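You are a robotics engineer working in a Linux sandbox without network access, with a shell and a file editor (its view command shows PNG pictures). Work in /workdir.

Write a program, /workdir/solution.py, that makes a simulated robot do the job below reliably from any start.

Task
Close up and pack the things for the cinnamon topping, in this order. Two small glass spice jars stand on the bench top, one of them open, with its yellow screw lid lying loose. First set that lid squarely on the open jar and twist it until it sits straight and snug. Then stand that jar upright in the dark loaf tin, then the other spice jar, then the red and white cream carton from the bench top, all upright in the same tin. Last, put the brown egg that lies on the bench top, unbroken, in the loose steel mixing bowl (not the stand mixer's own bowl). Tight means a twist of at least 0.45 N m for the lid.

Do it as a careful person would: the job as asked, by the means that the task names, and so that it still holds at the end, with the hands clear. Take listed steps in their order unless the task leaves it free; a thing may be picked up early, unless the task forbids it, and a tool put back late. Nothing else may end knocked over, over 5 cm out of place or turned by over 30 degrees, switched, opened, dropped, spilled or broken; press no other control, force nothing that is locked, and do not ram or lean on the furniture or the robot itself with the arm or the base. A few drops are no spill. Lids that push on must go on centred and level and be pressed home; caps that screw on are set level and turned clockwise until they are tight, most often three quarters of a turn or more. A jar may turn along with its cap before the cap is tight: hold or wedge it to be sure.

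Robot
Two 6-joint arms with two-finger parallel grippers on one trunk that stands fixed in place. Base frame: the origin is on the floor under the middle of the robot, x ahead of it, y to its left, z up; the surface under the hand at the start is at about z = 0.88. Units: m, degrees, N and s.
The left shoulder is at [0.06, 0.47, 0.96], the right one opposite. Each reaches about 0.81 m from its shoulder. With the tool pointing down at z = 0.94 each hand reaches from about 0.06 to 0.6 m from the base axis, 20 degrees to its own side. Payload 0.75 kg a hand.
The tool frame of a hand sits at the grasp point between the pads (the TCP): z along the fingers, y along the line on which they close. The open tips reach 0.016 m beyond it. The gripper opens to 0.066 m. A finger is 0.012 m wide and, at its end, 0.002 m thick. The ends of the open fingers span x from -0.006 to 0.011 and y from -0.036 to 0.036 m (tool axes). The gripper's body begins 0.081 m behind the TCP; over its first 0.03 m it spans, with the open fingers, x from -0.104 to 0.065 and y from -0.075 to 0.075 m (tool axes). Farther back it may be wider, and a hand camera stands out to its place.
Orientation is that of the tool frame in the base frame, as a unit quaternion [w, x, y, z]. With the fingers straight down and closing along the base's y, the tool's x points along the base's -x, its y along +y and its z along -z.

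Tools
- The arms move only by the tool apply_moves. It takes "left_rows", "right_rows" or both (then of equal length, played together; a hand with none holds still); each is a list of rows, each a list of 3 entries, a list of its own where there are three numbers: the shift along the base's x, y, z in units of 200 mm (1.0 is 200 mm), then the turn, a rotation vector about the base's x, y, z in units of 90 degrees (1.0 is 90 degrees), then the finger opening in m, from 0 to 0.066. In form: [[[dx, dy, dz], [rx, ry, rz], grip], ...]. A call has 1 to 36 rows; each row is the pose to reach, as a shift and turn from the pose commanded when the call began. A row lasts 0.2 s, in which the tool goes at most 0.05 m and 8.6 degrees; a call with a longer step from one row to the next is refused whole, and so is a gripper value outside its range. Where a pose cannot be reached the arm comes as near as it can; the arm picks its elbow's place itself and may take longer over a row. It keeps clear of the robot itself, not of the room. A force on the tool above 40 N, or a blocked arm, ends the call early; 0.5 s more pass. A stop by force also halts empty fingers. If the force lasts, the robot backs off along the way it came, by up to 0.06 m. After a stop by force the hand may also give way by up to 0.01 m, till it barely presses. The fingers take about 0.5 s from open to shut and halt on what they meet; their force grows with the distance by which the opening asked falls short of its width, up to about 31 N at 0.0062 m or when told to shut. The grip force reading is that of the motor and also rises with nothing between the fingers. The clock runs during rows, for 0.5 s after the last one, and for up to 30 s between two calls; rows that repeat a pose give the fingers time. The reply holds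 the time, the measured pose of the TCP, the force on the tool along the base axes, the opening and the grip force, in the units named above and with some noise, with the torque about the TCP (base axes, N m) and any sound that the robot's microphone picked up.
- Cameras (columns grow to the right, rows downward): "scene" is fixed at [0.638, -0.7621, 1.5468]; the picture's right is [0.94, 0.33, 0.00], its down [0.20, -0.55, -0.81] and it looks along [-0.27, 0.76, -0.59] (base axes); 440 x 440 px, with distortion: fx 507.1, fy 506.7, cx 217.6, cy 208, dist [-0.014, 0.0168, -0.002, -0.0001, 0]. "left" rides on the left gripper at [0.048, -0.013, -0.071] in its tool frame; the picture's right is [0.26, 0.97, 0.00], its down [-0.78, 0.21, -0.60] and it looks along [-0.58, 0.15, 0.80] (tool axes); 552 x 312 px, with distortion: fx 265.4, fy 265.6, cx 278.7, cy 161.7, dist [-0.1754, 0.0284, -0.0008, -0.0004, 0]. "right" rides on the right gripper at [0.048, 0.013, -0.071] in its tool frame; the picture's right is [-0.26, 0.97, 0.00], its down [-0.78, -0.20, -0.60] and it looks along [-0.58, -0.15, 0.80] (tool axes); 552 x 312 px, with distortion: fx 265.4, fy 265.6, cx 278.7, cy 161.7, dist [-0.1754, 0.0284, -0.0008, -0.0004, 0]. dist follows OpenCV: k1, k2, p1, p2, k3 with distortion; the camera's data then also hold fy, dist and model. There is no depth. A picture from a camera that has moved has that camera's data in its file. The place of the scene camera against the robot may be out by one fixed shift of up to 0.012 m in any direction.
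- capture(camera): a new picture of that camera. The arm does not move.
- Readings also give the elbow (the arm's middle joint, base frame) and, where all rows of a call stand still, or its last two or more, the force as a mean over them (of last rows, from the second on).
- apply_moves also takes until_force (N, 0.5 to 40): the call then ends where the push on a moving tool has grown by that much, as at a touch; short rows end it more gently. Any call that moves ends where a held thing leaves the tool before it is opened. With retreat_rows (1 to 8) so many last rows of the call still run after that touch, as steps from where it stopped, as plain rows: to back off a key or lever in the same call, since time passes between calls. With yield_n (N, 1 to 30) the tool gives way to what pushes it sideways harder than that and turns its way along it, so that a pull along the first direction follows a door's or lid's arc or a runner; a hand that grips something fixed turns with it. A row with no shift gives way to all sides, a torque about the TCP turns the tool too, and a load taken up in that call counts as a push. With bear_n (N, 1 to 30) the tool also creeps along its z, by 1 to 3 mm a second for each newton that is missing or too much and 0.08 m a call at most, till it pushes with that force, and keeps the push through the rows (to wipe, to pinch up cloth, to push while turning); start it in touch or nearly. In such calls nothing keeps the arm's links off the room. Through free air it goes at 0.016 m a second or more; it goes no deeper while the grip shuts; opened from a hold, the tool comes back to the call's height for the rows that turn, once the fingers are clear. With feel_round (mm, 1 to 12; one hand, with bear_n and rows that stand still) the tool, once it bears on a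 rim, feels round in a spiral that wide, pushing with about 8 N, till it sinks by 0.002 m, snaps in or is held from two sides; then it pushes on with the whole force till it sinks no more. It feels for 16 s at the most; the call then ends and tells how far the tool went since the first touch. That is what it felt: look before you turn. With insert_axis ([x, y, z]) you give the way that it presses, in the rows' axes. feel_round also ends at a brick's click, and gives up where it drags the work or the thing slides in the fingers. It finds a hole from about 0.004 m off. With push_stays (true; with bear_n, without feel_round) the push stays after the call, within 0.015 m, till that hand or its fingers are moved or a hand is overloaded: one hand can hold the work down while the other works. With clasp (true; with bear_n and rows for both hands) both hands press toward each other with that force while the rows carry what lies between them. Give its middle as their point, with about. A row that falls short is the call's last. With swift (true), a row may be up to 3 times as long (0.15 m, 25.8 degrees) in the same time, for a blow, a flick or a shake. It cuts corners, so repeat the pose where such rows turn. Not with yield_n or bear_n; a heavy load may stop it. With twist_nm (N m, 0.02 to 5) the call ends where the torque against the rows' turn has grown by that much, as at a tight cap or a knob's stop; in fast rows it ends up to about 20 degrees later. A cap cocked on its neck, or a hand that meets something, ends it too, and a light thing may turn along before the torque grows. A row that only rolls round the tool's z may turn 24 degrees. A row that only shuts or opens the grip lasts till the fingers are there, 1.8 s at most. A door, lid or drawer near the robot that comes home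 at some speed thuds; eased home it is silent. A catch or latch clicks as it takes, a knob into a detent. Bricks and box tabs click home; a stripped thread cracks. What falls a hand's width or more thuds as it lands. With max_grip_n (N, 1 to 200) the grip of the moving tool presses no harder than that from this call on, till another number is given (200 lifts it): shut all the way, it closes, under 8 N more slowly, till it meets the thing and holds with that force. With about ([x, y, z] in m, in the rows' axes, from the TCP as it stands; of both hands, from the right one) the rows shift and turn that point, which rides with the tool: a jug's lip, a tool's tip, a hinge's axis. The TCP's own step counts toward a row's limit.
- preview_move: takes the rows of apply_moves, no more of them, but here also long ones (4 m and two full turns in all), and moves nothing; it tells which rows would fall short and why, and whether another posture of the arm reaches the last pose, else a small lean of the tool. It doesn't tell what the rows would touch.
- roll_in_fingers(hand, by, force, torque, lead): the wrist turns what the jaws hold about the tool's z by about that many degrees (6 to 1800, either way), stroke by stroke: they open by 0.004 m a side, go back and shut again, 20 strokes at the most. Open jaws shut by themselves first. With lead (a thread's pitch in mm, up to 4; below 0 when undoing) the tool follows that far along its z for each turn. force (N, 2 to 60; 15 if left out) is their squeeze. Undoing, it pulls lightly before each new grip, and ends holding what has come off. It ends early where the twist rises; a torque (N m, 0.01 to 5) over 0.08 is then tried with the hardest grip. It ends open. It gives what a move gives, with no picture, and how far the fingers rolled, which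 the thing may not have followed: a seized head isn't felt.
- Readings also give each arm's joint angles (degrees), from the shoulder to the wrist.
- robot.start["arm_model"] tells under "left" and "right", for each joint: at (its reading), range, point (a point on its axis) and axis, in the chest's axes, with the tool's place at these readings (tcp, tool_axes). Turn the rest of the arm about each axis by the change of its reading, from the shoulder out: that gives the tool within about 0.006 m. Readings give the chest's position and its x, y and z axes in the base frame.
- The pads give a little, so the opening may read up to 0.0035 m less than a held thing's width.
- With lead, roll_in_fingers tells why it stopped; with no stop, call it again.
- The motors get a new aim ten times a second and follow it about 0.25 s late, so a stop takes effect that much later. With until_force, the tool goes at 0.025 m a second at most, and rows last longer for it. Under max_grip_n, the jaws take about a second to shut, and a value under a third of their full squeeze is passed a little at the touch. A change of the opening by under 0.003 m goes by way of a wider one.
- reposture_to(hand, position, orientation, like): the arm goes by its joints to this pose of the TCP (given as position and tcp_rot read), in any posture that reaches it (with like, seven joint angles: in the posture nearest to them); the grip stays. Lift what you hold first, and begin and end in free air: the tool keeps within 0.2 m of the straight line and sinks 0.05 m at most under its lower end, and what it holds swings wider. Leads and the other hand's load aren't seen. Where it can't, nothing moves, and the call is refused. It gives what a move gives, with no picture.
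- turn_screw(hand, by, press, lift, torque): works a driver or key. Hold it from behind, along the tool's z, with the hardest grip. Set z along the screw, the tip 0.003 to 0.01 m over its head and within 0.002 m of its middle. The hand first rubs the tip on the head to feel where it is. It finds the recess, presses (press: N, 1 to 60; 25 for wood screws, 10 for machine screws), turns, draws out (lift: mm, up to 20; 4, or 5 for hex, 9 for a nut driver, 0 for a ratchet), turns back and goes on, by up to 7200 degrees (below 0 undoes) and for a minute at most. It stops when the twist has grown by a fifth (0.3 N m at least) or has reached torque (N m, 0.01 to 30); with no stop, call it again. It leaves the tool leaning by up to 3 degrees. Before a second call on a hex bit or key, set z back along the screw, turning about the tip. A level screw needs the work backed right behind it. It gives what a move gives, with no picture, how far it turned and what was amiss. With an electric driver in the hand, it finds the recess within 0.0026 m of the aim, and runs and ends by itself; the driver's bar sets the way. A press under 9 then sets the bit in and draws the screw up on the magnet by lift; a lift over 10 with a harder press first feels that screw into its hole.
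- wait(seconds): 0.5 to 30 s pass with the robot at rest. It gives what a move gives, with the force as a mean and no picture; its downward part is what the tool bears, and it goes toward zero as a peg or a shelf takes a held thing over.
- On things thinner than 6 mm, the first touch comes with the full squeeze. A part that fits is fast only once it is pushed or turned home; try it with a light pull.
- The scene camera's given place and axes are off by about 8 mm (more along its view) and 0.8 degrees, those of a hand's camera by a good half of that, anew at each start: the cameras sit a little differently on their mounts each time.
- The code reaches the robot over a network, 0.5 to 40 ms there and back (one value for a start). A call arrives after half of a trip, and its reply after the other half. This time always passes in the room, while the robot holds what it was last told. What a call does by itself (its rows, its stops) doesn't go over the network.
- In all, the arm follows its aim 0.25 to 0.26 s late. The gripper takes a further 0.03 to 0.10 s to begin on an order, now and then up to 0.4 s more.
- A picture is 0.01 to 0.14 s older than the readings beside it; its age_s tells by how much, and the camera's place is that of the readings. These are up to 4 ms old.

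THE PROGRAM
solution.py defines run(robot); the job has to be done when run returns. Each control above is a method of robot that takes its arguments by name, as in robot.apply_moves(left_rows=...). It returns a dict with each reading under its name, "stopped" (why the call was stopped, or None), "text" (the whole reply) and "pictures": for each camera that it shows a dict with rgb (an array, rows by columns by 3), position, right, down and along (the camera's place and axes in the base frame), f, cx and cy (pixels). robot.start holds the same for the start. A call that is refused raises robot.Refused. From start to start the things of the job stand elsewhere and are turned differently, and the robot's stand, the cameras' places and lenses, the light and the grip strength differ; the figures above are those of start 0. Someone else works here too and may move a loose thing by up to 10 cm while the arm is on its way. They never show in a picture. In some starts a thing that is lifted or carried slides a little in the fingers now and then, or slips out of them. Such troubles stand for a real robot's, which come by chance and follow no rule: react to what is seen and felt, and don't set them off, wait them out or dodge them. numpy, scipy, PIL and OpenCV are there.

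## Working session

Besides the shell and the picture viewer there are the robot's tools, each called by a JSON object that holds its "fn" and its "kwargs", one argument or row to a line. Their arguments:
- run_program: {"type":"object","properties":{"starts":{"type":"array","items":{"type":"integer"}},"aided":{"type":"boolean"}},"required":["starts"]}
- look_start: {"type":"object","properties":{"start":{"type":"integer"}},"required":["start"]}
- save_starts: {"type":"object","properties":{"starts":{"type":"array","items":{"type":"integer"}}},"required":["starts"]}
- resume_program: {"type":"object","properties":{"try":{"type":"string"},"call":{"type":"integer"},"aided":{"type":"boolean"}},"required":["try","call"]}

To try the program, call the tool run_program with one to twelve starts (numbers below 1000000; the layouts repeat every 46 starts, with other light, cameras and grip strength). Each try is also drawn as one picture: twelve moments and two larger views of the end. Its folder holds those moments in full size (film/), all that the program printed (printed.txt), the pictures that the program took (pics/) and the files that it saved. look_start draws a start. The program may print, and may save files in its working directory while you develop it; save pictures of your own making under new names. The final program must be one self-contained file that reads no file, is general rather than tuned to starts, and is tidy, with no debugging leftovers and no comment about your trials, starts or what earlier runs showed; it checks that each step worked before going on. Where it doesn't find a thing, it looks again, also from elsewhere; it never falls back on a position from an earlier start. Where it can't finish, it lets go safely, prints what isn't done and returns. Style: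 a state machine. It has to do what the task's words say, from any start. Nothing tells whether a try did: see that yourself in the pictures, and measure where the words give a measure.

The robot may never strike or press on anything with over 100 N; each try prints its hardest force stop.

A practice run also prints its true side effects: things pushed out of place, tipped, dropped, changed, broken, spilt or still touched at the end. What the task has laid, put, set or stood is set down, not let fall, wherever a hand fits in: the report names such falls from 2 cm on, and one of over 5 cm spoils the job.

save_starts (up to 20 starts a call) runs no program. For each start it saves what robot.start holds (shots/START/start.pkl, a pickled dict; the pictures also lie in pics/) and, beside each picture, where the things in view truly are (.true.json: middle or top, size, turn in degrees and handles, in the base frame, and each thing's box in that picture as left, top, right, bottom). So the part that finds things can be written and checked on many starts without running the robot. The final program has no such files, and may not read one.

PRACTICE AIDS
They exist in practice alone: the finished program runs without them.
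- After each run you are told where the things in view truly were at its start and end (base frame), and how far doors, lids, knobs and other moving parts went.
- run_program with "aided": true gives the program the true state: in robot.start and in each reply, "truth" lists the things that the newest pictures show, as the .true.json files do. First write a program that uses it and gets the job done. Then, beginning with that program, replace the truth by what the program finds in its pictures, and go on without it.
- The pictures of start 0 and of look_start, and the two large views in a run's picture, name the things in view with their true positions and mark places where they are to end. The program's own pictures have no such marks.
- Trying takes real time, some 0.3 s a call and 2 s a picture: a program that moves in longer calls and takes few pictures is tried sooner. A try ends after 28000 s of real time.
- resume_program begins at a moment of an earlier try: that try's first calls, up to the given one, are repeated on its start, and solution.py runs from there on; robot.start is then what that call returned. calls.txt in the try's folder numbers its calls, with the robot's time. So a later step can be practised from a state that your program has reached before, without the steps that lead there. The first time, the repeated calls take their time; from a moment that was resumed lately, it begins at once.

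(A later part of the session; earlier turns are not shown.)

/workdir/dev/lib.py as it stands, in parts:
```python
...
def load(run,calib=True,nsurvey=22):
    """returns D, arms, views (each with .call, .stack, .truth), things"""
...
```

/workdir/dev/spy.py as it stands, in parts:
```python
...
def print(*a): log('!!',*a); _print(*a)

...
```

```bash
cd /workdir && cat > /tmp/mm.py <<'E'
import cv2,numpy as np,glob,os
rows=[]
for s,ns in (('92019',['076_left','088_left','102_left','105_left','107_left','109_left','112_left','114_left','113_right','116_right','117_left','101_right']),('92024',['076_left','086_left','102_left','105_left','107_left','109_left','112_left','114_left','113_right','116_right','117_left','120_left'])):
    for n in ns:
        im=cv2.imread(f'runs/051_start{s}/pics/{n}.png'); im=(255*(im/255)**.7).astype(np.uint8); im=cv2.resize(im,None,fx=.7,fy=.7)
        cv2.putText(im,s+' '+n,(4,18),0,.6,(0,255,0),2); rows.append(im)
cv2.imwrite('m1.png',np.vstack([np.hstack(rows[i:i+4]) for i in range(0,len(rows),4)]))
E
python3 /tmp/mm.py; grep -n "def stays" -A22 solution.py; grep -n "def search" -A40 solution.py; grep -n "def in_view" -A12 solution.py; grep -n "def recover" -A28 solution.py
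```

```text
1376:    def stays(self, name, views, lenient=True):
1377-        """Whether the views show a thing in its place. What lies in the bowl may have rolled a little."""
1378-        if name in self.room.within("bowl")[1:]:
1379-            if max(self.marked(name, views, aside) for aside in [0.0, *ring(0.02, 0.0, 8)]) > 0.4:
1380-                return True
1381-        return self.confirms(name, views, self.refit(name, views, 0.007), lenient)
1382-
1383-    def find(self, name, views, nearby=True):
1384-        """Look for a thing in the views, near its last place or all over the bench. Returns whether it is found."""
1385-        known = self.things.get(name)
1386-        shape = known.shape if known else SHAPES[name]
1387-        others = self.room.others(*self.room.within(name)) if known else self.room.others()
1388-        plan = Plan(views, self.room.bench, *((known.middle()[:2], (0.26, 0.26)) if nearby else ()))
1389-        found = [thing for rest in shape.rests() for thing in plan.find(shape, others, rest)]
1390-        if known:
1391-            found.append(self.refit(name, views))
1392-        if known and name == "lid":
1393-            found.append(fit(Thing(LID, self.room.seat()), views, bench_moves(0.012, 0.0, 0.003)))
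1394-        found = [thing for thing in found if thing.score > shape.chance_anywhere + (0.0 if thing.upright() else 0.1)]
1395-        if not found:
1396-            return False
1397-        best = max(found, key=lambda thing: thing.score)
1398-        if known:
1404:    def search(self, name):
1405-        """Look from several sides for a thing that may not be where it was. If it is not found, it is lost."""
1406-        target = self.things[name].middle()
1407-        views = self.look_from(lambda hand: viewpoints(self.room, hand, target) + [lookout(hand, target)])
1408-        showing = self.in_view(name, views)
1409-        self.lost.add(name)
1410-        if showing and self.stays(name, showing, lenient=False):
1411-            self.sight(name, showing)
1412-            self.lost.discard(name)
1413-        else:
1414-            self.find(name, views)
1415-        self.false_alarms[name] += name not in self.lost and norm(self.things[name].middle() - target) < 0.012
1416-
1417-    def spot(self, hand, name):
1418-        """Measure a thing from where the hand is, or else search for it. Returns whether it was in its place."""
1419-        there = self.sight(name, [self.look(hand)])
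1420-        if not there:
1421-            self.search(name)
1422-        return there
1423-
1424-    def track(self, views, needed=None):
1425-        """Check that the things in view are still in their places, and search for those that are not."""
1426-        unseen = self.lost | {hand.load for hand in self.hands}
1427-        for name in [name for name in self.things if name not in unseen]:
1428-            showing = self.in_view(name, views)
1429-            if (showing or name == needed) and not self.stays(name, showing or views):
1430-                self.search(name)
1431-
1432-    def track_load(self, hand, view):
1433-        """See how the held thing sits in the fingers, in which it may have slid or turned. Returns how far it sank."""
1434-        tool, thing = hand.pose(), self.things[hand.load]
1435-        thing.pose = tool @ np.linalg.inv(hand.grasp)
1436-        x, y, z = tool[:3, :3].T
1437-        moves = np.r_[np.c_[[0.004 * x, 0.003 * y, 0.005 * z], np.zeros((3, 3))], [np.r_[0.0, 0.0, 0.0, 0.1 * y]]]
1438-        slide = slide_by_print(thing, hand.load_view, view) if thing.shape.height > 0.08 else None
1439-        slides = np.arange(0.0, max(thing.top() - tool[2, 3], 0.0) + 0.016, 0.009) if slide is None else [slide]
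1440-        guesses = [Thing(thing.shape, shifted(thing.pose, -slide * UP)) for slide in slides]
1441-        fits = [fit(guess, [view], moves, self.room.others(hand.load), (1.0, 0.5, 0.2, 0.08)) for guess in guesses]
1442-        best = max(fits, key=lambda seen: seen.score * seen.shown / (seen.shown + 60) + 0.06 * (seen is fits[0]))
1443-        best = self.things[hand.load] = best if best.score > self.SEEN else guesses[0]
1444-        hand.grasp, hand.load_view = np.linalg.inv(best.pose) @ tool, view
1334:    def in_view(self, name, views):
1335-        thing, others = self.things[name], self.room.others(name)
1336-        points = apply(thing.pose, thing.shape.skin[:, :3])
1337-        points = points[points[:, 2] > thing.middle()[2]]
1338-        return [view for view in views if norm(thing.middle() - view.position) < 0.75
1339-                and view.shows(view.project(points), view.hidden(thing, others)).mean() > 0.7]
1340-
1341-    def refit(self, name, views, shift=0.012):
1342-        thing = self.room.resting(name)
1343-        degrees = 800 * shift if thing.shape.symmetry or not thing.upright() else 0.0
1344-        rounds = (1.0, 0.3, 0.08) if shift < 0.02 else (1.0, 0.4, 0.15, 0.04)
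1345-        return fit(thing, views, bench_moves(shift, degrees, 0.003), self.room.others(name), rounds)
1346-
1918:    def recover(self):
1919-        """Go on with a thing that is still held, or put it aside; else get clear and look again."""
1920-        if not self.surveyed:
1921-            return self.survey if self.tours < 3 else self.give_up
1922-        if self.carrying(self.hand):
1923-            self.attempts["carry"] += 1
1924-            if self.attempts["carry"] > 2 or self.hand.load == "lid" or self.errand.destination in self.lost:
1925-                self.errand = self.aside(self.hand.load)
1926-            if self.attempts["carry"] < 6:
1927-                return self.carry if self.errand.goals else self.carry_egg
1928-            self.put_down(self.hand)
1929-        self.egg_fell |= self.hand.load == "egg" and self.hand.aloft and self.hand.pose()[2, 3] > self.room.bench + 0.08
1930-        for hand in (self.turner, self.holder):
1931-            self.get_clear(hand)
1932-        if self.things["open jar"].shape is LIDDED_JAR:
1933-            self.things["open jar"].shape, self.things["lid"] = OPEN_JAR, Thing(LID, self.room.seat())
1934-        return self.review
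1935-
1936-    def give_up(self):
1937-        """Put down what is held and take the hands away."""
1938-        for hand in (self.turner, self.holder):
1939-            for step in (self.put_down, self.get_clear, self.park):
1940-                with contextlib.suppress(Exception):
1941-                    step(hand)
1942-
1943-
1944-def run(robot):
1945-    Job(robot).run()
```

View /workdir/m1.png

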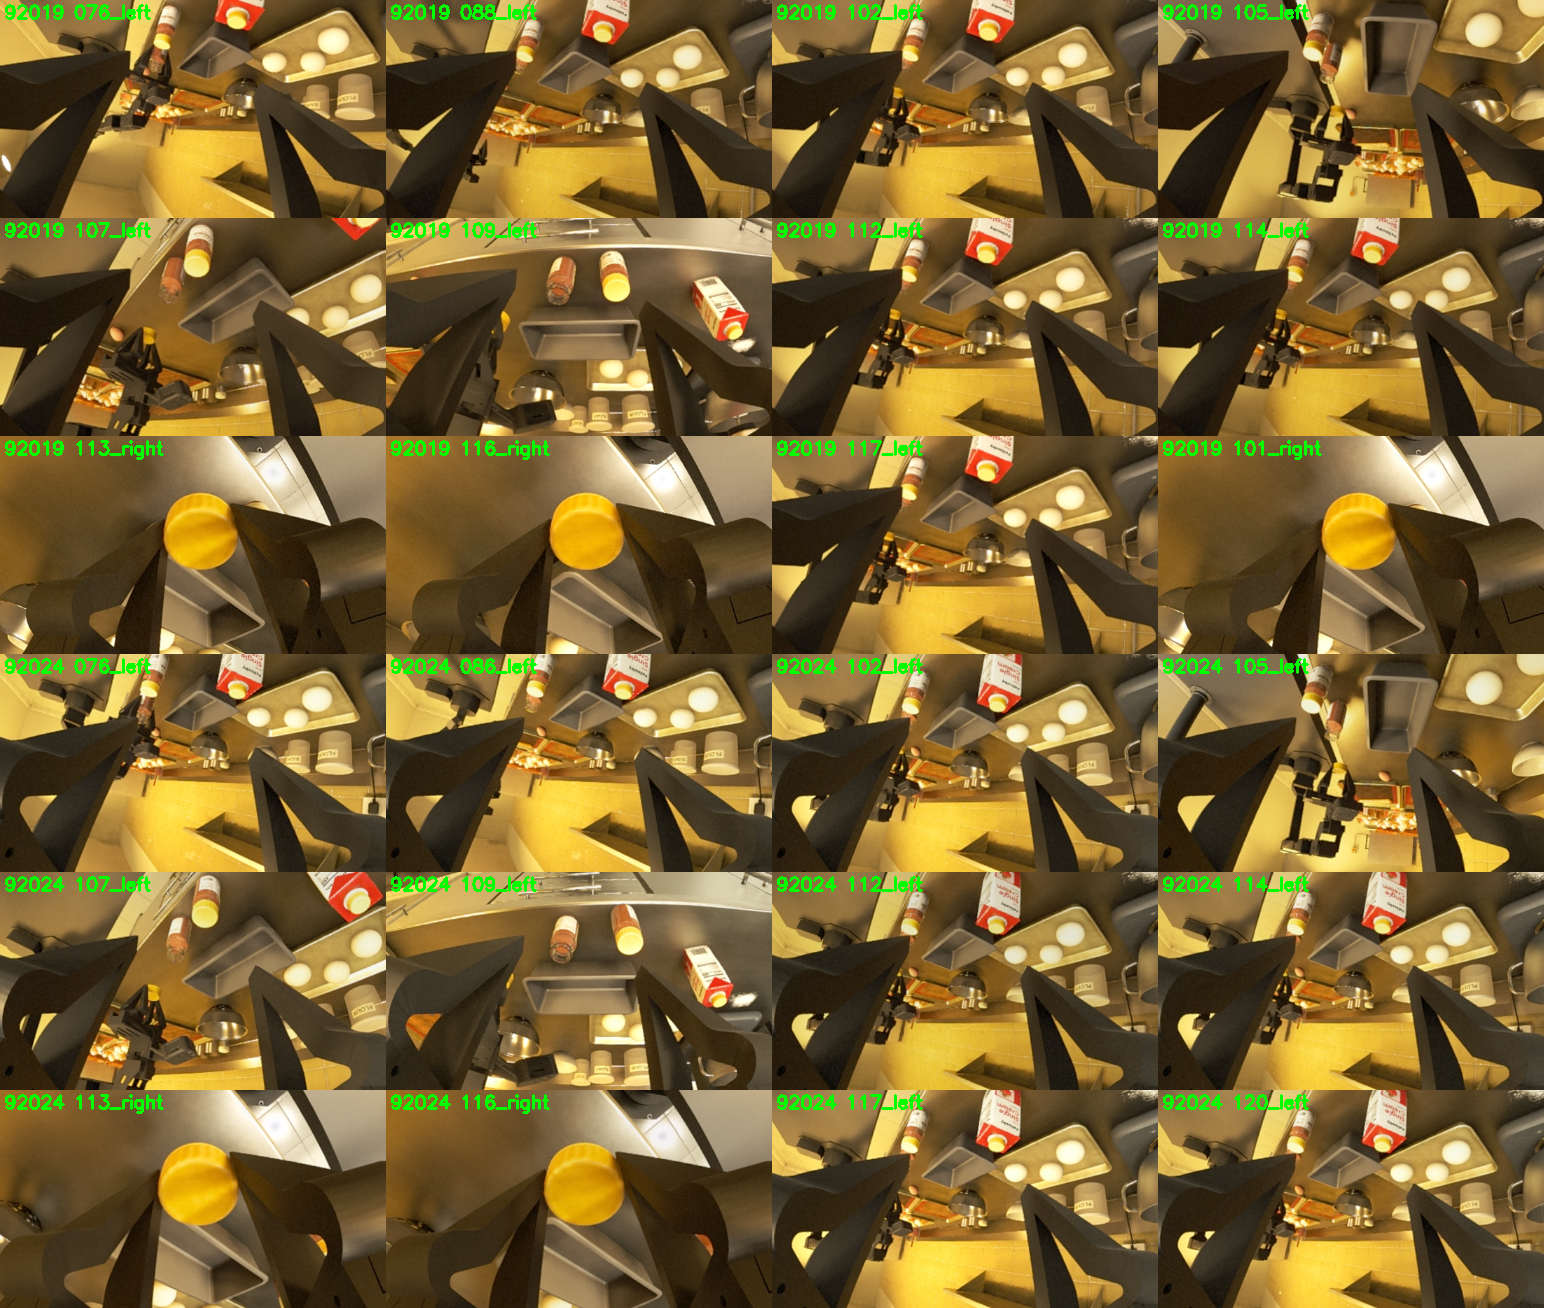

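```bash
cd /workdir && cat > /tmp/mm2.py <<'E'
import cv2,numpy as np,glob,os,json
ends={92000:(.422,-.052),92003:(.49,-.026),92007:(.468,-.105),92011:(.497,-.068),92016:(.49,.028),92019:(.443,-.07),92024:(.442,-.072),92027:(.542,-.021),92032:(.494,-.02),92036:(.442,-.061),92039:(.542,-.06),92045:(.503,-.019)}
out=[]
for s,(x,y) in ends.items():
    js=sorted(glob.glob(f'runs/051_start{s}/pics/*_left.json')+glob.glob(f'runs/051_start{s}/pics/*_right.json'),key=lambda p:int(os.path.basename(p).split('_')[0]))
    best=[]
    for j in js[-22:]:
        c=json.load(open(j)); P=np.array([x,y+.05,.96])-c['position']
        z=P@c['along']
        if z<.1: continue
        u=c['cx']+c['f']*(P@c['right'])/z*.93; v=c['cy']+c['f']*(P@c['down'])/z*.93
        if 90<u<460 and 25<v<150 or (215<u<345 and 25<v<230): best.append((z,j,u,v))
    best=best[-2:]
    for z,j,u,v in best+best[:2-len(best)]:
        im=cv2.imread(j[:-5]+'.png'); im=cv2.copyMakeBorder(im,100,100,100,100,0)
        r=int(np.clip(34/z,60,100)); im=im[int(v)+100-r:int(v)+100+r,int(u)+100-r:int(u)+100+r]
        im=cv2.resize((255*(im/255)**.7).astype(np.uint8),(260,260),interpolation=cv2.INTER_CUBIC)
        cv2.putText(im,f'{s} {os.path.basename(j)[:5]}',(4,18),0,.55,(0,255,0),2); out.append(im)
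out+=[np.zeros_like(out[0])]*(-len(out)%6)
cv2.imwrite('m2.png',np.vstack([np.hstack(out[i:i+6]) for i in range(0,len(out),6)]))
E
python3 /tmp/mm2.py
```

```text
(no output)
```

View /workdir/m2.png

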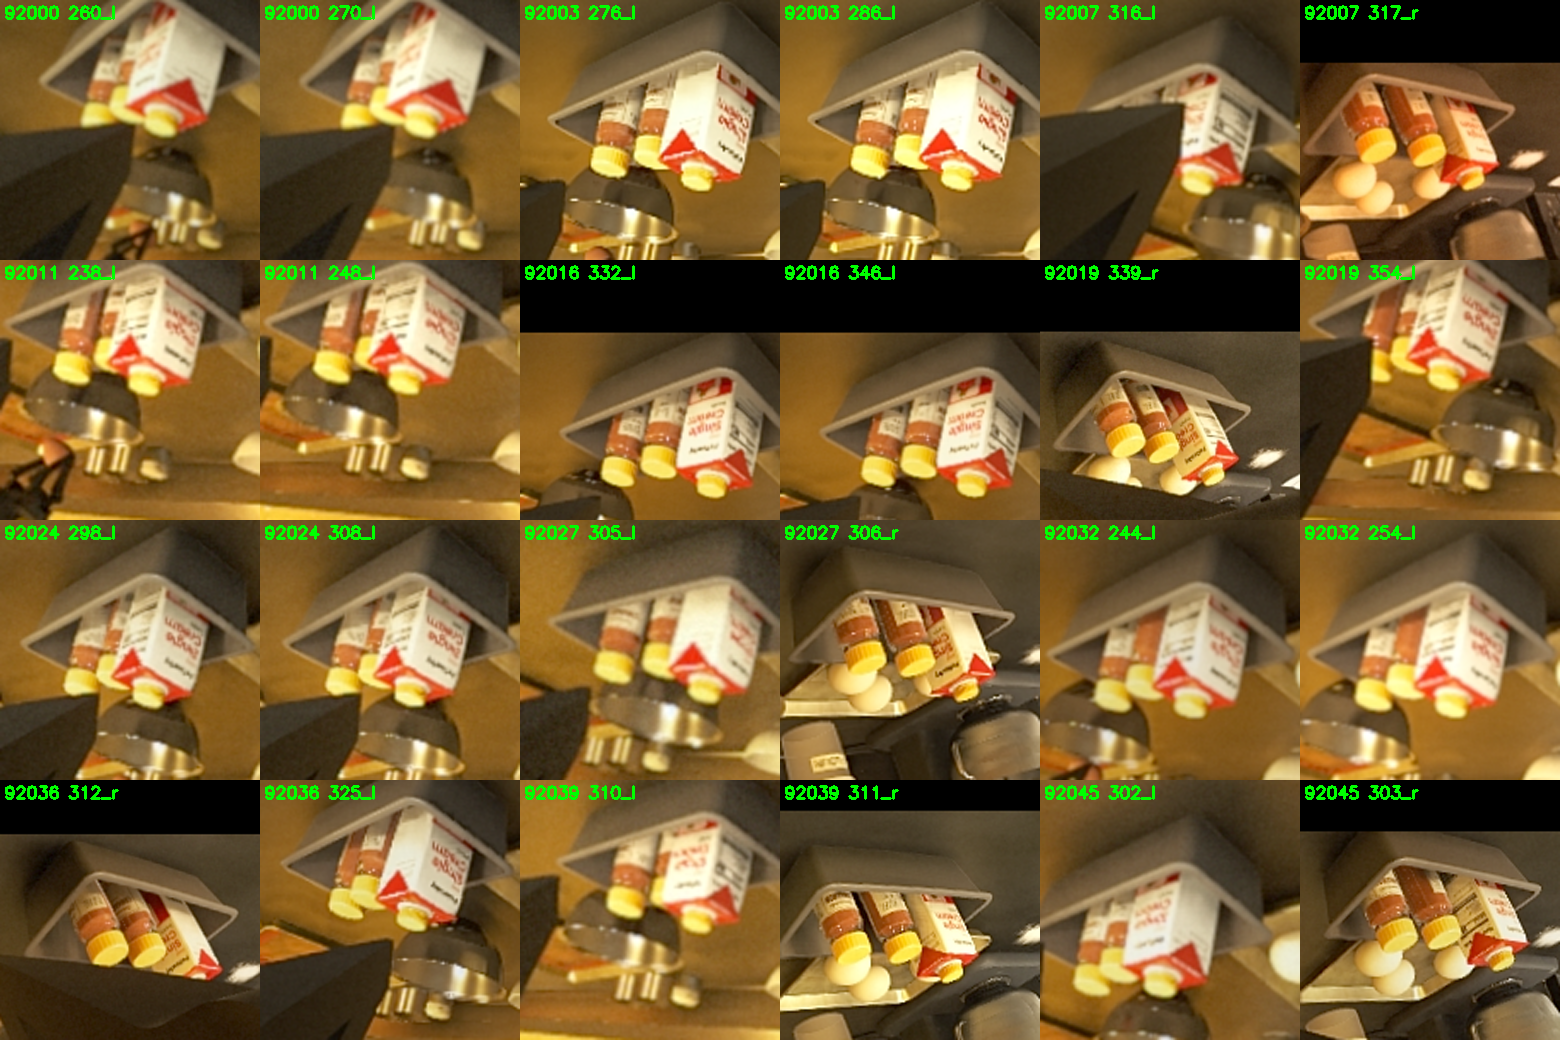

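```bash
cd /workdir && python3 - <<'E'
import glob
for r in ('047','048','049','050','051'):
    print(r,sorted(int(d.split('start')[1])%46 for d in glob.glob(f'runs/{r}_*')))
print(sorted({int(d.split('start')[1]) for d in glob.glob('runs/*_start*')})[-30:])
E
df -h /workdir | tail -1; cmp solution.py dev/final_v39.py && echo same
```

```text
047 [1, 4, 6, 9, 12, 15, 16, 19, 23, 26, 29, 33]
048 [34, 35, 36, 37, 38, 39, 40, 41, 42, 43, 44, 45]
049 [34, 35, 36, 37, 38, 39, 39, 40, 42, 43, 44, 45]
050 [10, 17, 18, 21, 28, 31, 37, 39, 39, 39, 40, 41]
051 [0, 3, 7, 11, 16, 19, 24, 27, 32, 36, 39, 45]
[69036, 69037, 69038, 69039, 69040, 69042, 69043, 69044, 73610, 73617, 73618, 73621, 73628, 73631, 73637, 73639, 73640, 73641, 92000, 92003, 92007, 92011, 92016, 92019, 92024, 92027, 92032, 92036, 92039, 92045]
/dev/vda        252G   14G   68G  18% /
same
```

{"fn": "run_program", "kwargs": {
  "starts": [115002,115005,115008,115013,115014,115020,115022,115025,115030,115035,115038,115043],
  "aided": false
}}

```text
start 115002: the program ran to its end; ended at 455 s after 258 calls; force stops 0; side effects: none; picture: runs/052_start115002/film.png
truly, at the start (base frame, m): spice jar middle [0.386, -0.049, 0.93], turned -70.0 degrees; tin top [0.417, 0.143, 0.884], turned -95.0 degrees; spice jar middle [0.294, 0.373, 0.93], turned -116.0 degrees; single cream carton middle [0.402, 0.339, 0.946], turned -178.0 degrees; egg middle [0.421, -0.27, 0.899], turned 144.0 degrees; lid middle [0.402, 0.339, 1.011], turned -178.0 degrees; lid middle [0.294, 0.373, 0.974], turned -116.0 degrees; lid middle [0.31, -0.02, 0.889], turned -90.0 degrees; loaf tin middle [0.417, 0.143, 0.915], turned -95.0 degrees; raw bun middle [0.616, 0.18, 0.902]; steel mixing bowl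 middle [0.623, -0.192, 0.927], turned -50.0 degrees; small baking tray middle [0.645, 0.27, 0.893], turned -92.0 degrees; raw bun middle [0.62, 0.365, 0.905]
truly, at the end (base frame, m): spice jar middle [0.415, 0.065, 0.934], turned -99.0 degrees; tin top [0.417, 0.143, 0.884], turned -95.0 degrees; spice jar middle [0.419, 0.134, 0.934], turned -136.0 degrees; single cream carton middle [0.426, 0.211, 0.95], turned 172.0 degrees; egg middle [0.608, -0.198, 0.904], turned -53.0 degrees; lid middle [0.426, 0.211, 1.015], turned 172.0 degrees; lid middle [0.419, 0.134, 0.978], turned -136.0 degrees; loaf tin middle [0.417, 0.143, 0.915], turned -95.0 degrees; lid middle [0.415, 0.065, 0.979], turned -27.0 degrees; baking tray middle [0.384, -0.653, 0.893], turned -82.0 degrees; stiff baking liner middle [0.384, -0.653, 0.882], turned -82.0 degrees; raw bun middle [0.62, 0.365, 0.905]
truly, parts that move: top steel cabinet drawer slides from 0 (shut) to 475 (open) mm: 0 at the start, 0 to 0 on the way, 0 at the end; second steel cabinet drawer slides from 0 (shut) to 475 (open) mm: 0 at the start, 0 to 0 on the way, 0 at the end; right bench fridge door turns from 0 (shut) to 105 (open) degrees: 0 at the start, 0 to 0 on the way, 0 at the end; stand mixer beater turns from 0 (shut) to 180 (open) degrees: 0 at the start, 0 to 0 on the way, 0 at the end; dial turns from 0 (shut) to 355 (open) degrees: 0 at the start, 0 to 0 on the way, 0 at the end
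Setback in carry: the carton has slid in the fingers
The job is done.

start 115005: the program ran to its end; ended at 532 s after 289 calls; force stops 0; side effects: none; picture: runs/052_start115005/film.png
truly, at the start (base frame, m): spice jar middle [0.34, -0.264, 0.93], turned -75.0 degrees; tin top [0.44, 0.0, 0.884], turned -90.0 degrees; spice jar middle [0.296, 0.14, 0.93], turned 69.0 degrees; single cream carton middle [0.331, 0.23, 0.946], turned 89.0 degrees; egg middle [0.457, -0.401, 0.899], turned 137.0 degrees; lid middle [0.331, 0.23, 1.011], turned 89.0 degrees; lid middle [0.31, -0.12, 0.889], turned -90.0 degrees; lid middle [0.296, 0.14, 0.974], turned 69.0 degrees; loaf tin middle [0.44, 0.0, 0.915], turned -90.0 degrees; stand mixer beater middle [0.7, 0.49, 1.011], turned to 0.0 degrees (shut 0.0, open 180.0); mixer bowl middle [0.7, 0.472, 0.996], turned -90.0 degrees; microwave power dial middle [0.646, 0.741, 1.074], turned to 180.0 degrees (shut 0.0, open 180.0)
truly, at the end (base frame, m): spice jar middle [0.443, -0.082, 0.934], turned -71.0 degrees; tin top [0.44, 0.0, 0.884], turned -90.0 degrees; spice jar middle [0.439, -0.005, 0.934], turned 24.0 degrees; single cream carton middle [0.44, 0.064, 0.95], turned 90.0 degrees; egg middle [0.679, -0.185, 0.903], turned -57.0 degrees; bowl top [0.688, -0.17, 0.884], turned -82.0 degrees; lid middle [0.44, 0.064, 1.015], turned 90.0 degrees; lid middle [0.443, -0.082, 0.979], turned -14.0 degrees
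truly, parts that move: stand mixer beater turns from 0 (shut) to 180 (open) degrees: 0 at the start, 0 to 0 on the way, 0 at the end; microwave power dial turns from 0 (shut) to 180 (open) degrees: 180 at the start, 180 to 180 on the way, 180 at the end; top steel cabinet drawer slides from 0 (shut) to 475 (open) mm: 0 at the start, 0 to 0 on the way, 0 at the end; second steel cabinet drawer slides from 0 (shut) to 475 (open) mm: 0 at the start, 0 to 0 on the way, 0 at the end
The job is done.

start 115008: the program ran to its end; ended at 491 s after 277 calls; force stops 0; side effects: none; picture: runs/052_start115008/film.png
truly, at the start (base frame, m): spice jar middle [0.364, -0.133, 0.93], turned -29.0 degrees; tin top [0.44, 0.05, 0.884], turned -90.0 degrees; spice jar middle [0.325, 0.092, 0.93], turned -156.0 degrees; single cream carton middle [0.397, 0.313, 0.946], turned -8.0 degrees; egg middle [0.45, -0.224, 0.899], turned 16.0 degrees; lid middle [0.325, 0.092, 0.974], turned -156.0 degrees; lid middle [0.397, 0.313, 1.011], turned -8.0 degrees; lid middle [0.31, -0.07, 0.889], turned -90.0 degrees; loaf tin middle [0.44, 0.05, 0.915], turned -90.0 degrees; steel mixing bowl middle [0.668, -0.141, 0.927], turned -154.0 degrees; raw bun middle [0.616, 0.13, 0.902]
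truly, at the end (base frame, m): spice jar middle [0.44, -0.021, 0.934], turned -43.0 degrees; tin top [0.44, 0.05, 0.884], turned -90.0 degrees; spice jar middle [0.438, 0.049, 0.934], turned 172.0 degrees; single cream carton middle [0.444, 0.115, 0.95], turned -1.0 degrees; lid middle [0.444, 0.115, 1.015], turned -1.0 degrees; lid middle [0.438, 0.049, 0.978], turned 172.0 degrees; lid middle [0.44, -0.021, 0.979], turned -2.0 degrees; raw bun middle [0.62, 0.315, 0.905]; baking tray middle [0.384, -0.703, 0.893], turned -82.0 degrees
truly, parts that move: top steel cabinet drawer slides from 0 (shut) to 475 (open) mm: 0 at the start, 0 to 0 on the way, 0 at the end; second steel cabinet drawer slides from 0 (shut) to 475 (open) mm: 0 at the start, 0 to 0 on the way, 0 at the end; stand mixer beater turns from 0 (shut) to 180 (open) degrees: 0 at the start, 0 to 0 on the way, 0 at the end; stand mixer head turns from 0 (shut) to 50 (open) degrees: -0 at the start, -0 to -0 on the way, -0 at the end
Setback in carry: the other jar has slid in the fingers
Setback in slide: the right arm was stopped: stopped in row 3 (right hand): the held thing left the tool; the commanded pose is now the measured one
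The job is done.

start 115013: the program ran to its end; ended at 477 s after 267 calls; force stops 0; side effects: none; picture: runs/052_start115013/film.png
truly, at the start (base frame, m): spice jar middle [0.418, -0.174, 0.93], turned -18.0 degrees; tin top [0.49, 0.05, 0.884], turned -90.0 degrees; spice jar middle [0.322, 0.113, 0.93], turned -179.0 degrees; single cream carton middle [0.507, 0.297, 0.946], turned -126.0 degrees; egg middle [0.487, -0.36, 0.9], turned 76.0 degrees; lid middle [0.322, 0.113, 0.974], turned -179.0 degrees; lid middle [0.36, -0.07, 0.889], turned -90.0 degrees; loaf tin middle [0.49, 0.05, 0.915], turned -90.0 degrees; lid middle [0.507, 0.297, 1.011], turned -126.0 degrees
truly, at the end (base frame, m): spice jar middle [0.496, -0.007, 0.934], turned -12.0 degrees; spice jar middle [0.491, 0.055, 0.934], turned -164.0 degrees; single cream carton middle [0.49, 0.113, 0.95], turned 179.0 degrees; egg middle [0.708, -0.173, 0.904], turned 103.0 degrees; lid middle [0.49, 0.113, 1.015], turned 179.0 degrees; lid middle [0.491, 0.055, 0.978], turned -164.0 degrees
truly, parts that move: top steel cabinet drawer slides from 0 (shut) to 475 (open) mm: 0 at the start, 0 to 0 on the way, 0 at the end; second steel cabinet drawer slides from 0 (shut) to 475 (open) mm: 0 at the start, 0 to 0 on the way, 0 at the end; stand mixer beater turns from 0 (shut) to 180 (open) degrees: 0 at the start, 0 to 0 on the way, 0 at the end; stand mixer head turns from 0 (shut) to 50 (open) degrees: -0 at the start, -0 to -0 on the way, -0 at the end
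The job is done.

start 115014: the program ran to its end; ended at 428 s after 236 calls; force stops 0; side effects: none; picture: runs/052_start115014/film.png
truly, at the start (base frame, m): spice jar middle [0.356, -0.304, 0.93], turned -99.0 degrees; tin top [0.44, 0.0, 0.884], turned -90.0 degrees; spice jar middle [0.275, 0.259, 0.93], turned -25.0 degrees; single cream carton middle [0.468, 0.27, 0.946], turned 162.0 degrees; egg middle [0.478, -0.38, 0.899], turned 118.0 degrees; bowl top [0.602, -0.268, 0.884], turned -25.0 degrees; lid middle [0.275, 0.259, 0.974], turned -25.0 degrees; lid middle [0.468, 0.27, 1.011], turned 162.0 degrees; lid middle [0.31, -0.12, 0.889], turned -90.0 degrees; steel mixing bowl middle [0.602, -0.268, 0.927], turned -25.0 degrees; loaf tin middle [0.44, 0.0, 0.915], turned -90.0 degrees; stand mixer beater middle [0.7, 0.49, 1.011], turned to 0.0 degrees (shut 0.0, open 180.0); mixer bowl middle [0.7, 0.472, 0.996], turned -90.0 degrees; microwave power dial middle [0.646, 0.741, 1.074], turned to 180.0 degrees (shut 0.0, open 180.0)
truly, at the end (base frame, m): spice jar middle [0.445, -0.068, 0.934], turned -86.0 degrees; tin top [0.44, 0.0, 0.884], turned -90.0 degrees; spice jar middle [0.442, -0.009, 0.934], turned -43.0 degrees; single cream carton middle [0.442, 0.067, 0.95], turned 90.0 degrees; egg middle [0.613, -0.265, 0.903], turned -89.0 degrees; lid middle [0.442, 0.067, 1.015], turned 90.0 degrees; lid middle [0.445, -0.068, 0.979], turned -4.0 degrees; steel mixing bowl middle [0.602, -0.268, 0.927], turned -25.0 degrees; lid middle [0.442, -0.009, 0.978], turned -43.0 degrees
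truly, parts that move: stand mixer beater turns from 0 (shut) to 180 (open) degrees: 0 at the start, 0 to 0 on the way, 0 at the end; microwave power dial turns from 0 (shut) to 180 (open) degrees: 180 at the start, 180 to 180 on the way, 180 at the end; top steel cabinet drawer slides from 0 (shut) to 475 (open) mm: 0 at the start, 0 to 0 on the way, 0 at the end; second steel cabinet drawer slides from 0 (shut) to 475 (open) mm: 0 at the start, 0 to 0 on the way, 0 at the end; right bench fridge door turns from 0 (shut) to 105 (open) degrees: 0 at the start, 0 to 0 on the way, 0 at the end; stand mixer head turns from 0 (shut) to 50 (open) degrees: -0 at the start, -0 to -0 on the way, -0 at the end
The job is done.

start 115020: the program ran to its end; ended at 470 s after 266 calls; force stops 0; side effects: none; picture: runs/052_start115020/film.png
truly, at the start (base frame, m): spice jar middle [0.313, -0.238, 0.93], turned 137.0 degrees; tin top [0.44, 0.05, 0.884], turned -90.0 degrees; spice jar middle [0.313, 0.291, 0.93], turned -90.0 degrees; single cream carton middle [0.428, 0.304, 0.946], turned -151.0 degrees; egg middle [0.43, -0.311, 0.899], turned 22.0 degrees; lid middle [0.313, 0.291, 0.974], turned -90.0 degrees; lid middle [0.31, -0.07, 0.889], turned -90.0 degrees; lid middle [0.428, 0.304, 1.011], turned -151.0 degrees; loaf tin middle [0.44, 0.05, 0.915], turned -90.0 degrees; raw bun middle [0.616, 0.13, 0.902]
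truly, at the end (base frame, m): spice jar middle [0.44, -0.019, 0.934], turned 137.0 degrees; tin top [0.44, 0.05, 0.884], turned -90.0 degrees; spice jar middle [0.443, 0.041, 0.934], turned -119.0 degrees; single cream carton middle [0.443, 0.113, 0.95], turned -179.0 degrees; lid middle [0.443, 0.113, 1.015], turned -179.0 degrees; lid middle [0.443, 0.041, 0.978], turned -119.0 degrees; lid middle [0.44, -0.019, 0.979], turned -4.0 degrees; baking tray middle [0.384, -0.703, 0.893], turned -82.0 degrees; stiff baking liner middle [0.384, -0.703, 0.882], turned -82.0 degrees
truly, parts that move: top steel cabinet drawer slides from 0 (shut) to 475 (open) mm: 0 at the start, 0 to 0 on the way, 0 at the end; second steel cabinet drawer slides from 0 (shut) to 475 (open) mm: 0 at the start, 0 to 0 on the way, 0 at the end; right bench fridge door turns from 0 (shut) to 105 (open) degrees: 0 at the start, 0 to 0 on the way, 0 at the end; stand mixer beater turns from 0 (shut) to 180 (open) degrees: 0 at the start, 0 to 0 on the way, 0 at the end; stand mixer head turns from 0 (shut) to 50 (open) degrees: -0 at the start, -0 to -0 on the way, -0 at the end
The job is done.

start 115022: the program ran to its end; ended at 397 s after 213 calls; force stops 0; side effects: none; picture: runs/052_start115022/film.png
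truly, at the start (base frame, m): spice jar middle [0.336, -0.136, 0.93], turned -113.0 degrees; tin top [0.49, 0.05, 0.884], turned -90.0 degrees; spice jar middle [0.373, 0.314, 0.93], turned 95.0 degrees; single cream carton middle [0.497, 0.236, 0.946], turned -78.0 degrees; egg middle [0.454, -0.359, 0.899], turned -40.0 degrees; lid middle [0.36, -0.07, 0.889], turned -90.0 degrees; lid middle [0.373, 0.314, 0.974], turned 95.0 degrees; lid middle [0.497, 0.236, 1.011], turned -78.0 degrees; loaf tin middle [0.49, 0.05, 0.915], turned -90.0 degrees
truly, at the end (base frame, m): spice jar middle [0.493, -0.019, 0.934], turned -129.0 degrees; tin top [0.489, 0.049, 0.884], turned -91.0 degrees; spice jar middle [0.488, 0.042, 0.934], turned 50.0 degrees; single cream carton middle [0.492, 0.114, 0.95], turned -89.0 degrees; egg middle [0.641, -0.259, 0.903], turned 97.0 degrees; lid middle [0.492, 0.114, 1.015], turned -89.0 degrees; lid middle [0.488, 0.042, 0.978], turned 50.0 degrees
truly, parts that move: top steel cabinet drawer slides from 0 (shut) to 475 (open) mm: 0 at the start, 0 to 0 on the way, 0 at the end; second steel cabinet drawer slides from 0 (shut) to 475 (open) mm: 0 at the start, 0 to 0 on the way, 0 at the end; right bench fridge door turns from 0 (shut) to 105 (open) degrees: 0 at the start, 0 to 0 on the way, 0 at the end; stand mixer beater turns from 0 (shut) to 180 (open) degrees: 0 at the start, 0 to 0 on the way, 0 at the end; stand mixer head turns from 0 (shut) to 50 (open) degrees: -0 at the start, -0 to -0 on the way, -0 at the end; dry goods cupboard door turns from 0 (shut) to 108 (open) degrees: 0 at the start, 0 to 0 on the way, 0 at the end
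The job is done.

start 115025: the program ran to its end; ended at 477 s after 267 calls; force stops 0; side effects: none; picture: runs/052_start115025/film.png
truly, at the start (base frame, m): spice jar middle [0.362, -0.108, 0.93], turned -106.0 degrees; tin top [0.49, 0.1, 0.884], turned -90.0 degrees; spice jar middle [0.383, 0.251, 0.93], turned 1.0 degrees; single cream carton middle [0.357, 0.437, 0.946], turned 66.0 degrees; egg middle [0.44, -0.196, 0.899], turned 127.0 degrees; lid middle [0.383, 0.251, 0.974], turned 1.0 degrees; lid middle [0.357, 0.437, 1.011], turned 66.0 degrees; loaf tin middle [0.49, 0.1, 0.915], turned -90.0 degrees; lid middle [0.36, -0.02, 0.889], turned -90.0 degrees; baking tray middle [0.434, -0.653, 0.893], turned -82.0 degrees; stiff baking liner middle [0.434, -0.653, 0.882], turned -82.0 degrees; raw dough twist middle [0.453, -0.778, 0.894]; raw bun middle [0.666, 0.18, 0.902]
truly, at the end (base frame, m): spice jar middle [0.492, 0.022, 0.934], turned -121.0 degrees; spice jar middle [0.492, 0.093, 0.934], turned -27.0 degrees; single cream carton middle [0.494, 0.164, 0.95], turned 0.0 degrees; egg middle [0.581, -0.18, 0.903], turned -78.0 degrees; lid middle [0.494, 0.164, 1.015], turned 0.0 degrees; lid middle [0.492, 0.093, 0.978], turned -27.0 degrees; baking tray middle [0.434, -0.653, 0.893], turned -82.0 degrees; stiff baking liner middle [0.434, -0.653, 0.882], turned -82.0 degrees; loaf tin middle [0.49, 0.1, 0.915], turned -90.0 degrees
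truly, parts that move: top steel cabinet drawer slides from 0 (shut) to 475 (open) mm: 0 at the start, 0 to 0 on the way, 0 at the end; second steel cabinet drawer slides from 0 (shut) to 475 (open) mm: 0 at the start, 0 to 0 on the way, 0 at the end; stand mixer beater turns from 0 (shut) to 180 (open) degrees: 0 at the start, 0 to 0 on the way, 0 at the end
The job is done.

start 115030: the program ran to its end; ended at 510 s after 284 calls; force stops 0; side effects: none; picture: runs/052_start115030/film.png
truly, at the start (base frame, m): spice jar middle [0.359, -0.202, 0.93], turned -128.0 degrees; tin top [0.49, 0.05, 0.884], turned -90.0 degrees; spice jar middle [0.364, 0.201, 0.93], turned -121.0 degrees; single cream carton middle [0.516, 0.337, 0.946], turned -79.0 degrees; egg middle [0.491, -0.371, 0.9], turned 98.0 degrees; lid middle [0.364, 0.201, 0.974], turned -121.0 degrees; lid middle [0.36, -0.07, 0.889], turned -90.0 degrees; loaf tin middle [0.49, 0.05, 0.915], turned -90.0 degrees; lid middle [0.516, 0.337, 1.011], turned -79.0 degrees
truly, at the end (base frame, m): spice jar middle [0.493, -0.008, 0.934], turned -180.0 degrees; spice jar middle [0.492, 0.056, 0.934], turned -137.0 degrees; single cream carton middle [0.49, 0.115, 0.95], turned -90.0 degrees; egg middle [0.703, -0.271, 0.903], turned 98.0 degrees; lid middle [0.49, 0.115, 1.015], turned -90.0 degrees; lid middle [0.492, 0.056, 0.978], turned -137.0 degrees
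truly, parts that move: top steel cabinet drawer slides from 0 (shut) to 475 (open) mm: 0 at the start, 0 to 0 on the way, 0 at the end; second steel cabinet drawer slides from 0 (shut) to 475 (open) mm: 0 at the start, 0 to 0 on the way, 0 at the end; stand mixer beater turns from 0 (shut) to 180 (open) degrees: 0 at the start, 0 to 0 on the way, 0 at the end; stand mixer head turns from 0 (shut) to 50 (open) degrees: -0 at the start, -0 to -0 on the way, -0 at the end; dial turns from 0 (shut) to 355 (open) degrees: 0 at the start, 0 to 0 on the way, 0 at the end; dry goods cupboard door turns from 0 (shut) to 108 (open) degrees: 0 at the start, 0 to 0 on the way, 0 at the end
The job is done.

start 115035: the program ran to its end; ended at 424 s after 236 calls; force stops 0; side effects: none; picture: runs/052_start115035/film.png
truly, at the start (base frame, m): spice jar middle [0.349, -0.192, 0.93], turned 138.0 degrees; tin top [0.44, 0.05, 0.884], turned -90.0 degrees; spice jar middle [0.322, 0.224, 0.93], turned -177.0 degrees; single cream carton middle [0.325, 0.335, 0.946], turned 180.0 degrees; egg middle [0.52, -0.251, 0.9], turned -149.0 degrees; lid middle [0.322, 0.224, 0.974], turned -177.0 degrees; lid middle [0.325, 0.335, 1.011], turned 180.0 degrees; lid middle [0.31, -0.07, 0.889], turned -90.0 degrees; loaf tin middle [0.44, 0.05, 0.915], turned -90.0 degrees; raw bun middle [0.616, 0.13, 0.902]; steel mixing bowl middle [0.62, -0.219, 0.927], turned 104.0 degrees
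truly, at the end (base frame, m): spice jar middle [0.436, -0.021, 0.934], turned 138.0 degrees; tin top [0.44, 0.05, 0.884], turned -90.0 degrees; spice jar middle [0.44, 0.042, 0.934], turned 93.0 degrees; single cream carton middle [0.44, 0.111, 0.95], turned 179.0 degrees; egg middle [0.626, -0.206, 0.903], turned 65.0 degrees; lid middle [0.44, 0.111, 1.015], turned 179.0 degrees; lid middle [0.44, 0.042, 0.978], turned 93.0 degrees; lid middle [0.436, -0.021, 0.979], turned -6.0 degrees; raw bun middle [0.62, 0.315, 0.905]; baking tray middle [0.384, -0.703, 0.893], turned -82.0 degrees
truly, parts that move: second steel cabinet drawer slides from 0 (shut) to 475 (open) mm: 0 at the start, 0 to 0 on the way, 0 at the end; top steel cabinet drawer slides from 0 (shut) to 475 (open) mm: 0 at the start, 0 to 0 on the way, 0 at the end; stand mixer beater turns from 0 (shut) to 180 (open) degrees: 0 at the start, 0 to 0 on the way, 0 at the end; dial turns from 0 (shut) to 355 (open) degrees: 0 at the start, 0 to 0 on the way, 0 at the end
The job is done.

start 115038: the program ran to its end; ended at 491 s after 267 calls; force stops 0; side effects: none; picture: runs/052_start115038/film.png
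truly, at the start (base frame, m): spice jar middle [0.384, -0.248, 0.93], turned -6.0 degrees; tin top [0.411, 0.157, 0.884], turned 172.0 degrees; spice jar middle [0.382, 0.29, 0.93], turned 176.0 degrees; single cream carton middle [0.491, 0.4, 0.946], turned 164.0 degrees; egg middle [0.553, -0.308, 0.9], turned 91.0 degrees; lid middle [0.382, 0.29, 0.974], turned 176.0 degrees; lid middle [0.36, -0.07, 0.889], turned -90.0 degrees; loaf tin middle [0.411, 0.157, 0.915], turned 172.0 degrees; lid middle [0.491, 0.4, 1.011], turned 164.0 degrees
truly, at the end (base frame, m): spice jar middle [0.486, 0.144, 0.934], turned 61.0 degrees; tin top [0.411, 0.156, 0.884], turned 172.0 degrees; spice jar middle [0.42, 0.152, 0.934], turned -176.0 degrees; single cream carton middle [0.346, 0.164, 0.95], turned 79.0 degrees; egg middle [0.755, -0.237, 0.903], turned -101.0 degrees; lid middle [0.346, 0.164, 1.015], turned 79.0 degrees; lid middle [0.42, 0.152, 0.978], turned -176.0 degrees; lid middle [0.486, 0.144, 0.979], turned 61.0 degrees; loaf tin middle [0.411, 0.156, 0.915], turned 172.0 degrees
truly, parts that move: top steel cabinet drawer slides from 0 (shut) to 475 (open) mm: 0 at the start, 0 to 0 on the way, 0 at the end; second steel cabinet drawer slides from 0 (shut) to 475 (open) mm: 0 at the start, 0 to 0 on the way, 0 at the end; right bench fridge door turns from 0 (shut) to 105 (open) degrees: 0 at the start, 0 to 0 on the way, 0 at the end; stand mixer beater turns from 0 (shut) to 180 (open) degrees: 0 at the start, 0 to 0 on the way, 0 at the end; stand mixer head turns from 0 (shut) to 50 (open) degrees: -0 at the start, -0 to -0 on the way, -0 at the end; stand mixer speed dial turns from 0 (shut) to 120 (open) degrees: 0 at the start, 0 to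 0 on the way, 0 at the end; microwave timer dial turns from 0 (shut) to 300 (open) degrees: 0 at the start, 0 to 0 on the way, 0 at the end; dial turns from 0 (shut) to 355 (open) degrees: 0 at the start, 0 to 0 on the way, 0 at the end
The job is done.

start 115043: the program ran to its end; ended at 475 s after 262 calls; force stops 0; side effects: none; picture: runs/052_start115043/film.png
truly, at the start (base frame, m): spice jar middle [0.469, -0.124, 0.93], turned 24.0 degrees; tin top [0.478, 0.053, 0.884], turned 96.0 degrees; spice jar middle [0.345, 0.192, 0.93], turned 96.0 degrees; single cream carton middle [0.469, 0.378, 0.946], turned 45.0 degrees; egg middle [0.563, -0.247, 0.899], turned 134.0 degrees; bowl top [0.73, -0.252, 0.884], turned 74.0 degrees; lid middle [0.345, 0.192, 0.974], turned 96.0 degrees; lid middle [0.36, -0.07, 0.889], turned -90.0 degrees; loaf tin middle [0.478, 0.053, 0.915], turned 96.0 degrees; lid middle [0.469, 0.378, 1.011], turned 45.0 degrees
truly, at the end (base frame, m): spice jar middle [0.487, -0.024, 0.934], turned 8.0 degrees; tin top [0.478, 0.053, 0.884], turned 96.0 degrees; spice jar middle [0.481, 0.044, 0.934], turned 73.0 degrees; single cream carton middle [0.473, 0.118, 0.95], turned 6.0 degrees; egg middle [0.747, -0.276, 0.903], turned -58.0 degrees; bowl top [0.737, -0.252, 0.884], turned 66.0 degrees; lid middle [0.473, 0.118, 1.015], turned 6.0 degrees; lid middle [0.481, 0.044, 0.978], turned 73.0 degrees
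truly, parts that move: top steel cabinet drawer slides from 0 (shut) to 475 (open) mm: 0 at the start, 0 to 0 on the way, 0 at the end; second steel cabinet drawer slides from 0 (shut) to 475 (open) mm: 0 at the start, 0 to 0 on the way, 0 at the end; stand mixer beater turns from 0 (shut) to 180 (open) degrees: 0 at the start, 0 to 0 on the way, 0 at the end; stand mixer head turns from 0 (shut) to 50 (open) degrees: -0 at the start, -0 to -0 on the way, -0 at the end; dial turns from 0 (shut) to 355 (open) degrees: 0 at the start, 0 to 0 on the way, 0 at the end
The job is done.
```

```bash
cd /workdir && python3 dev/fin.py 052 && python3 - <<'E'
import re
s=open('/tmp/mm2.py').read()
s=re.sub(r"ends=\{.*\}\n","ends={115002:(.415,.065),115005:(.443,-.082),115008:(.44,-.021),115013:(.496,-.007),115014:(.445,-.068),115020:(.44,-.019),115022:(.493,-.019),115025:(.492,.022),115030:(.493,-.008),115035:(.436,-.021),115038:(.44,.1),115043:(.487,-.024)}\n",s).replace('051_','052_').replace("'m2.png'","'m3.png'")
exec(s)
E
```

```text
(no output)
```

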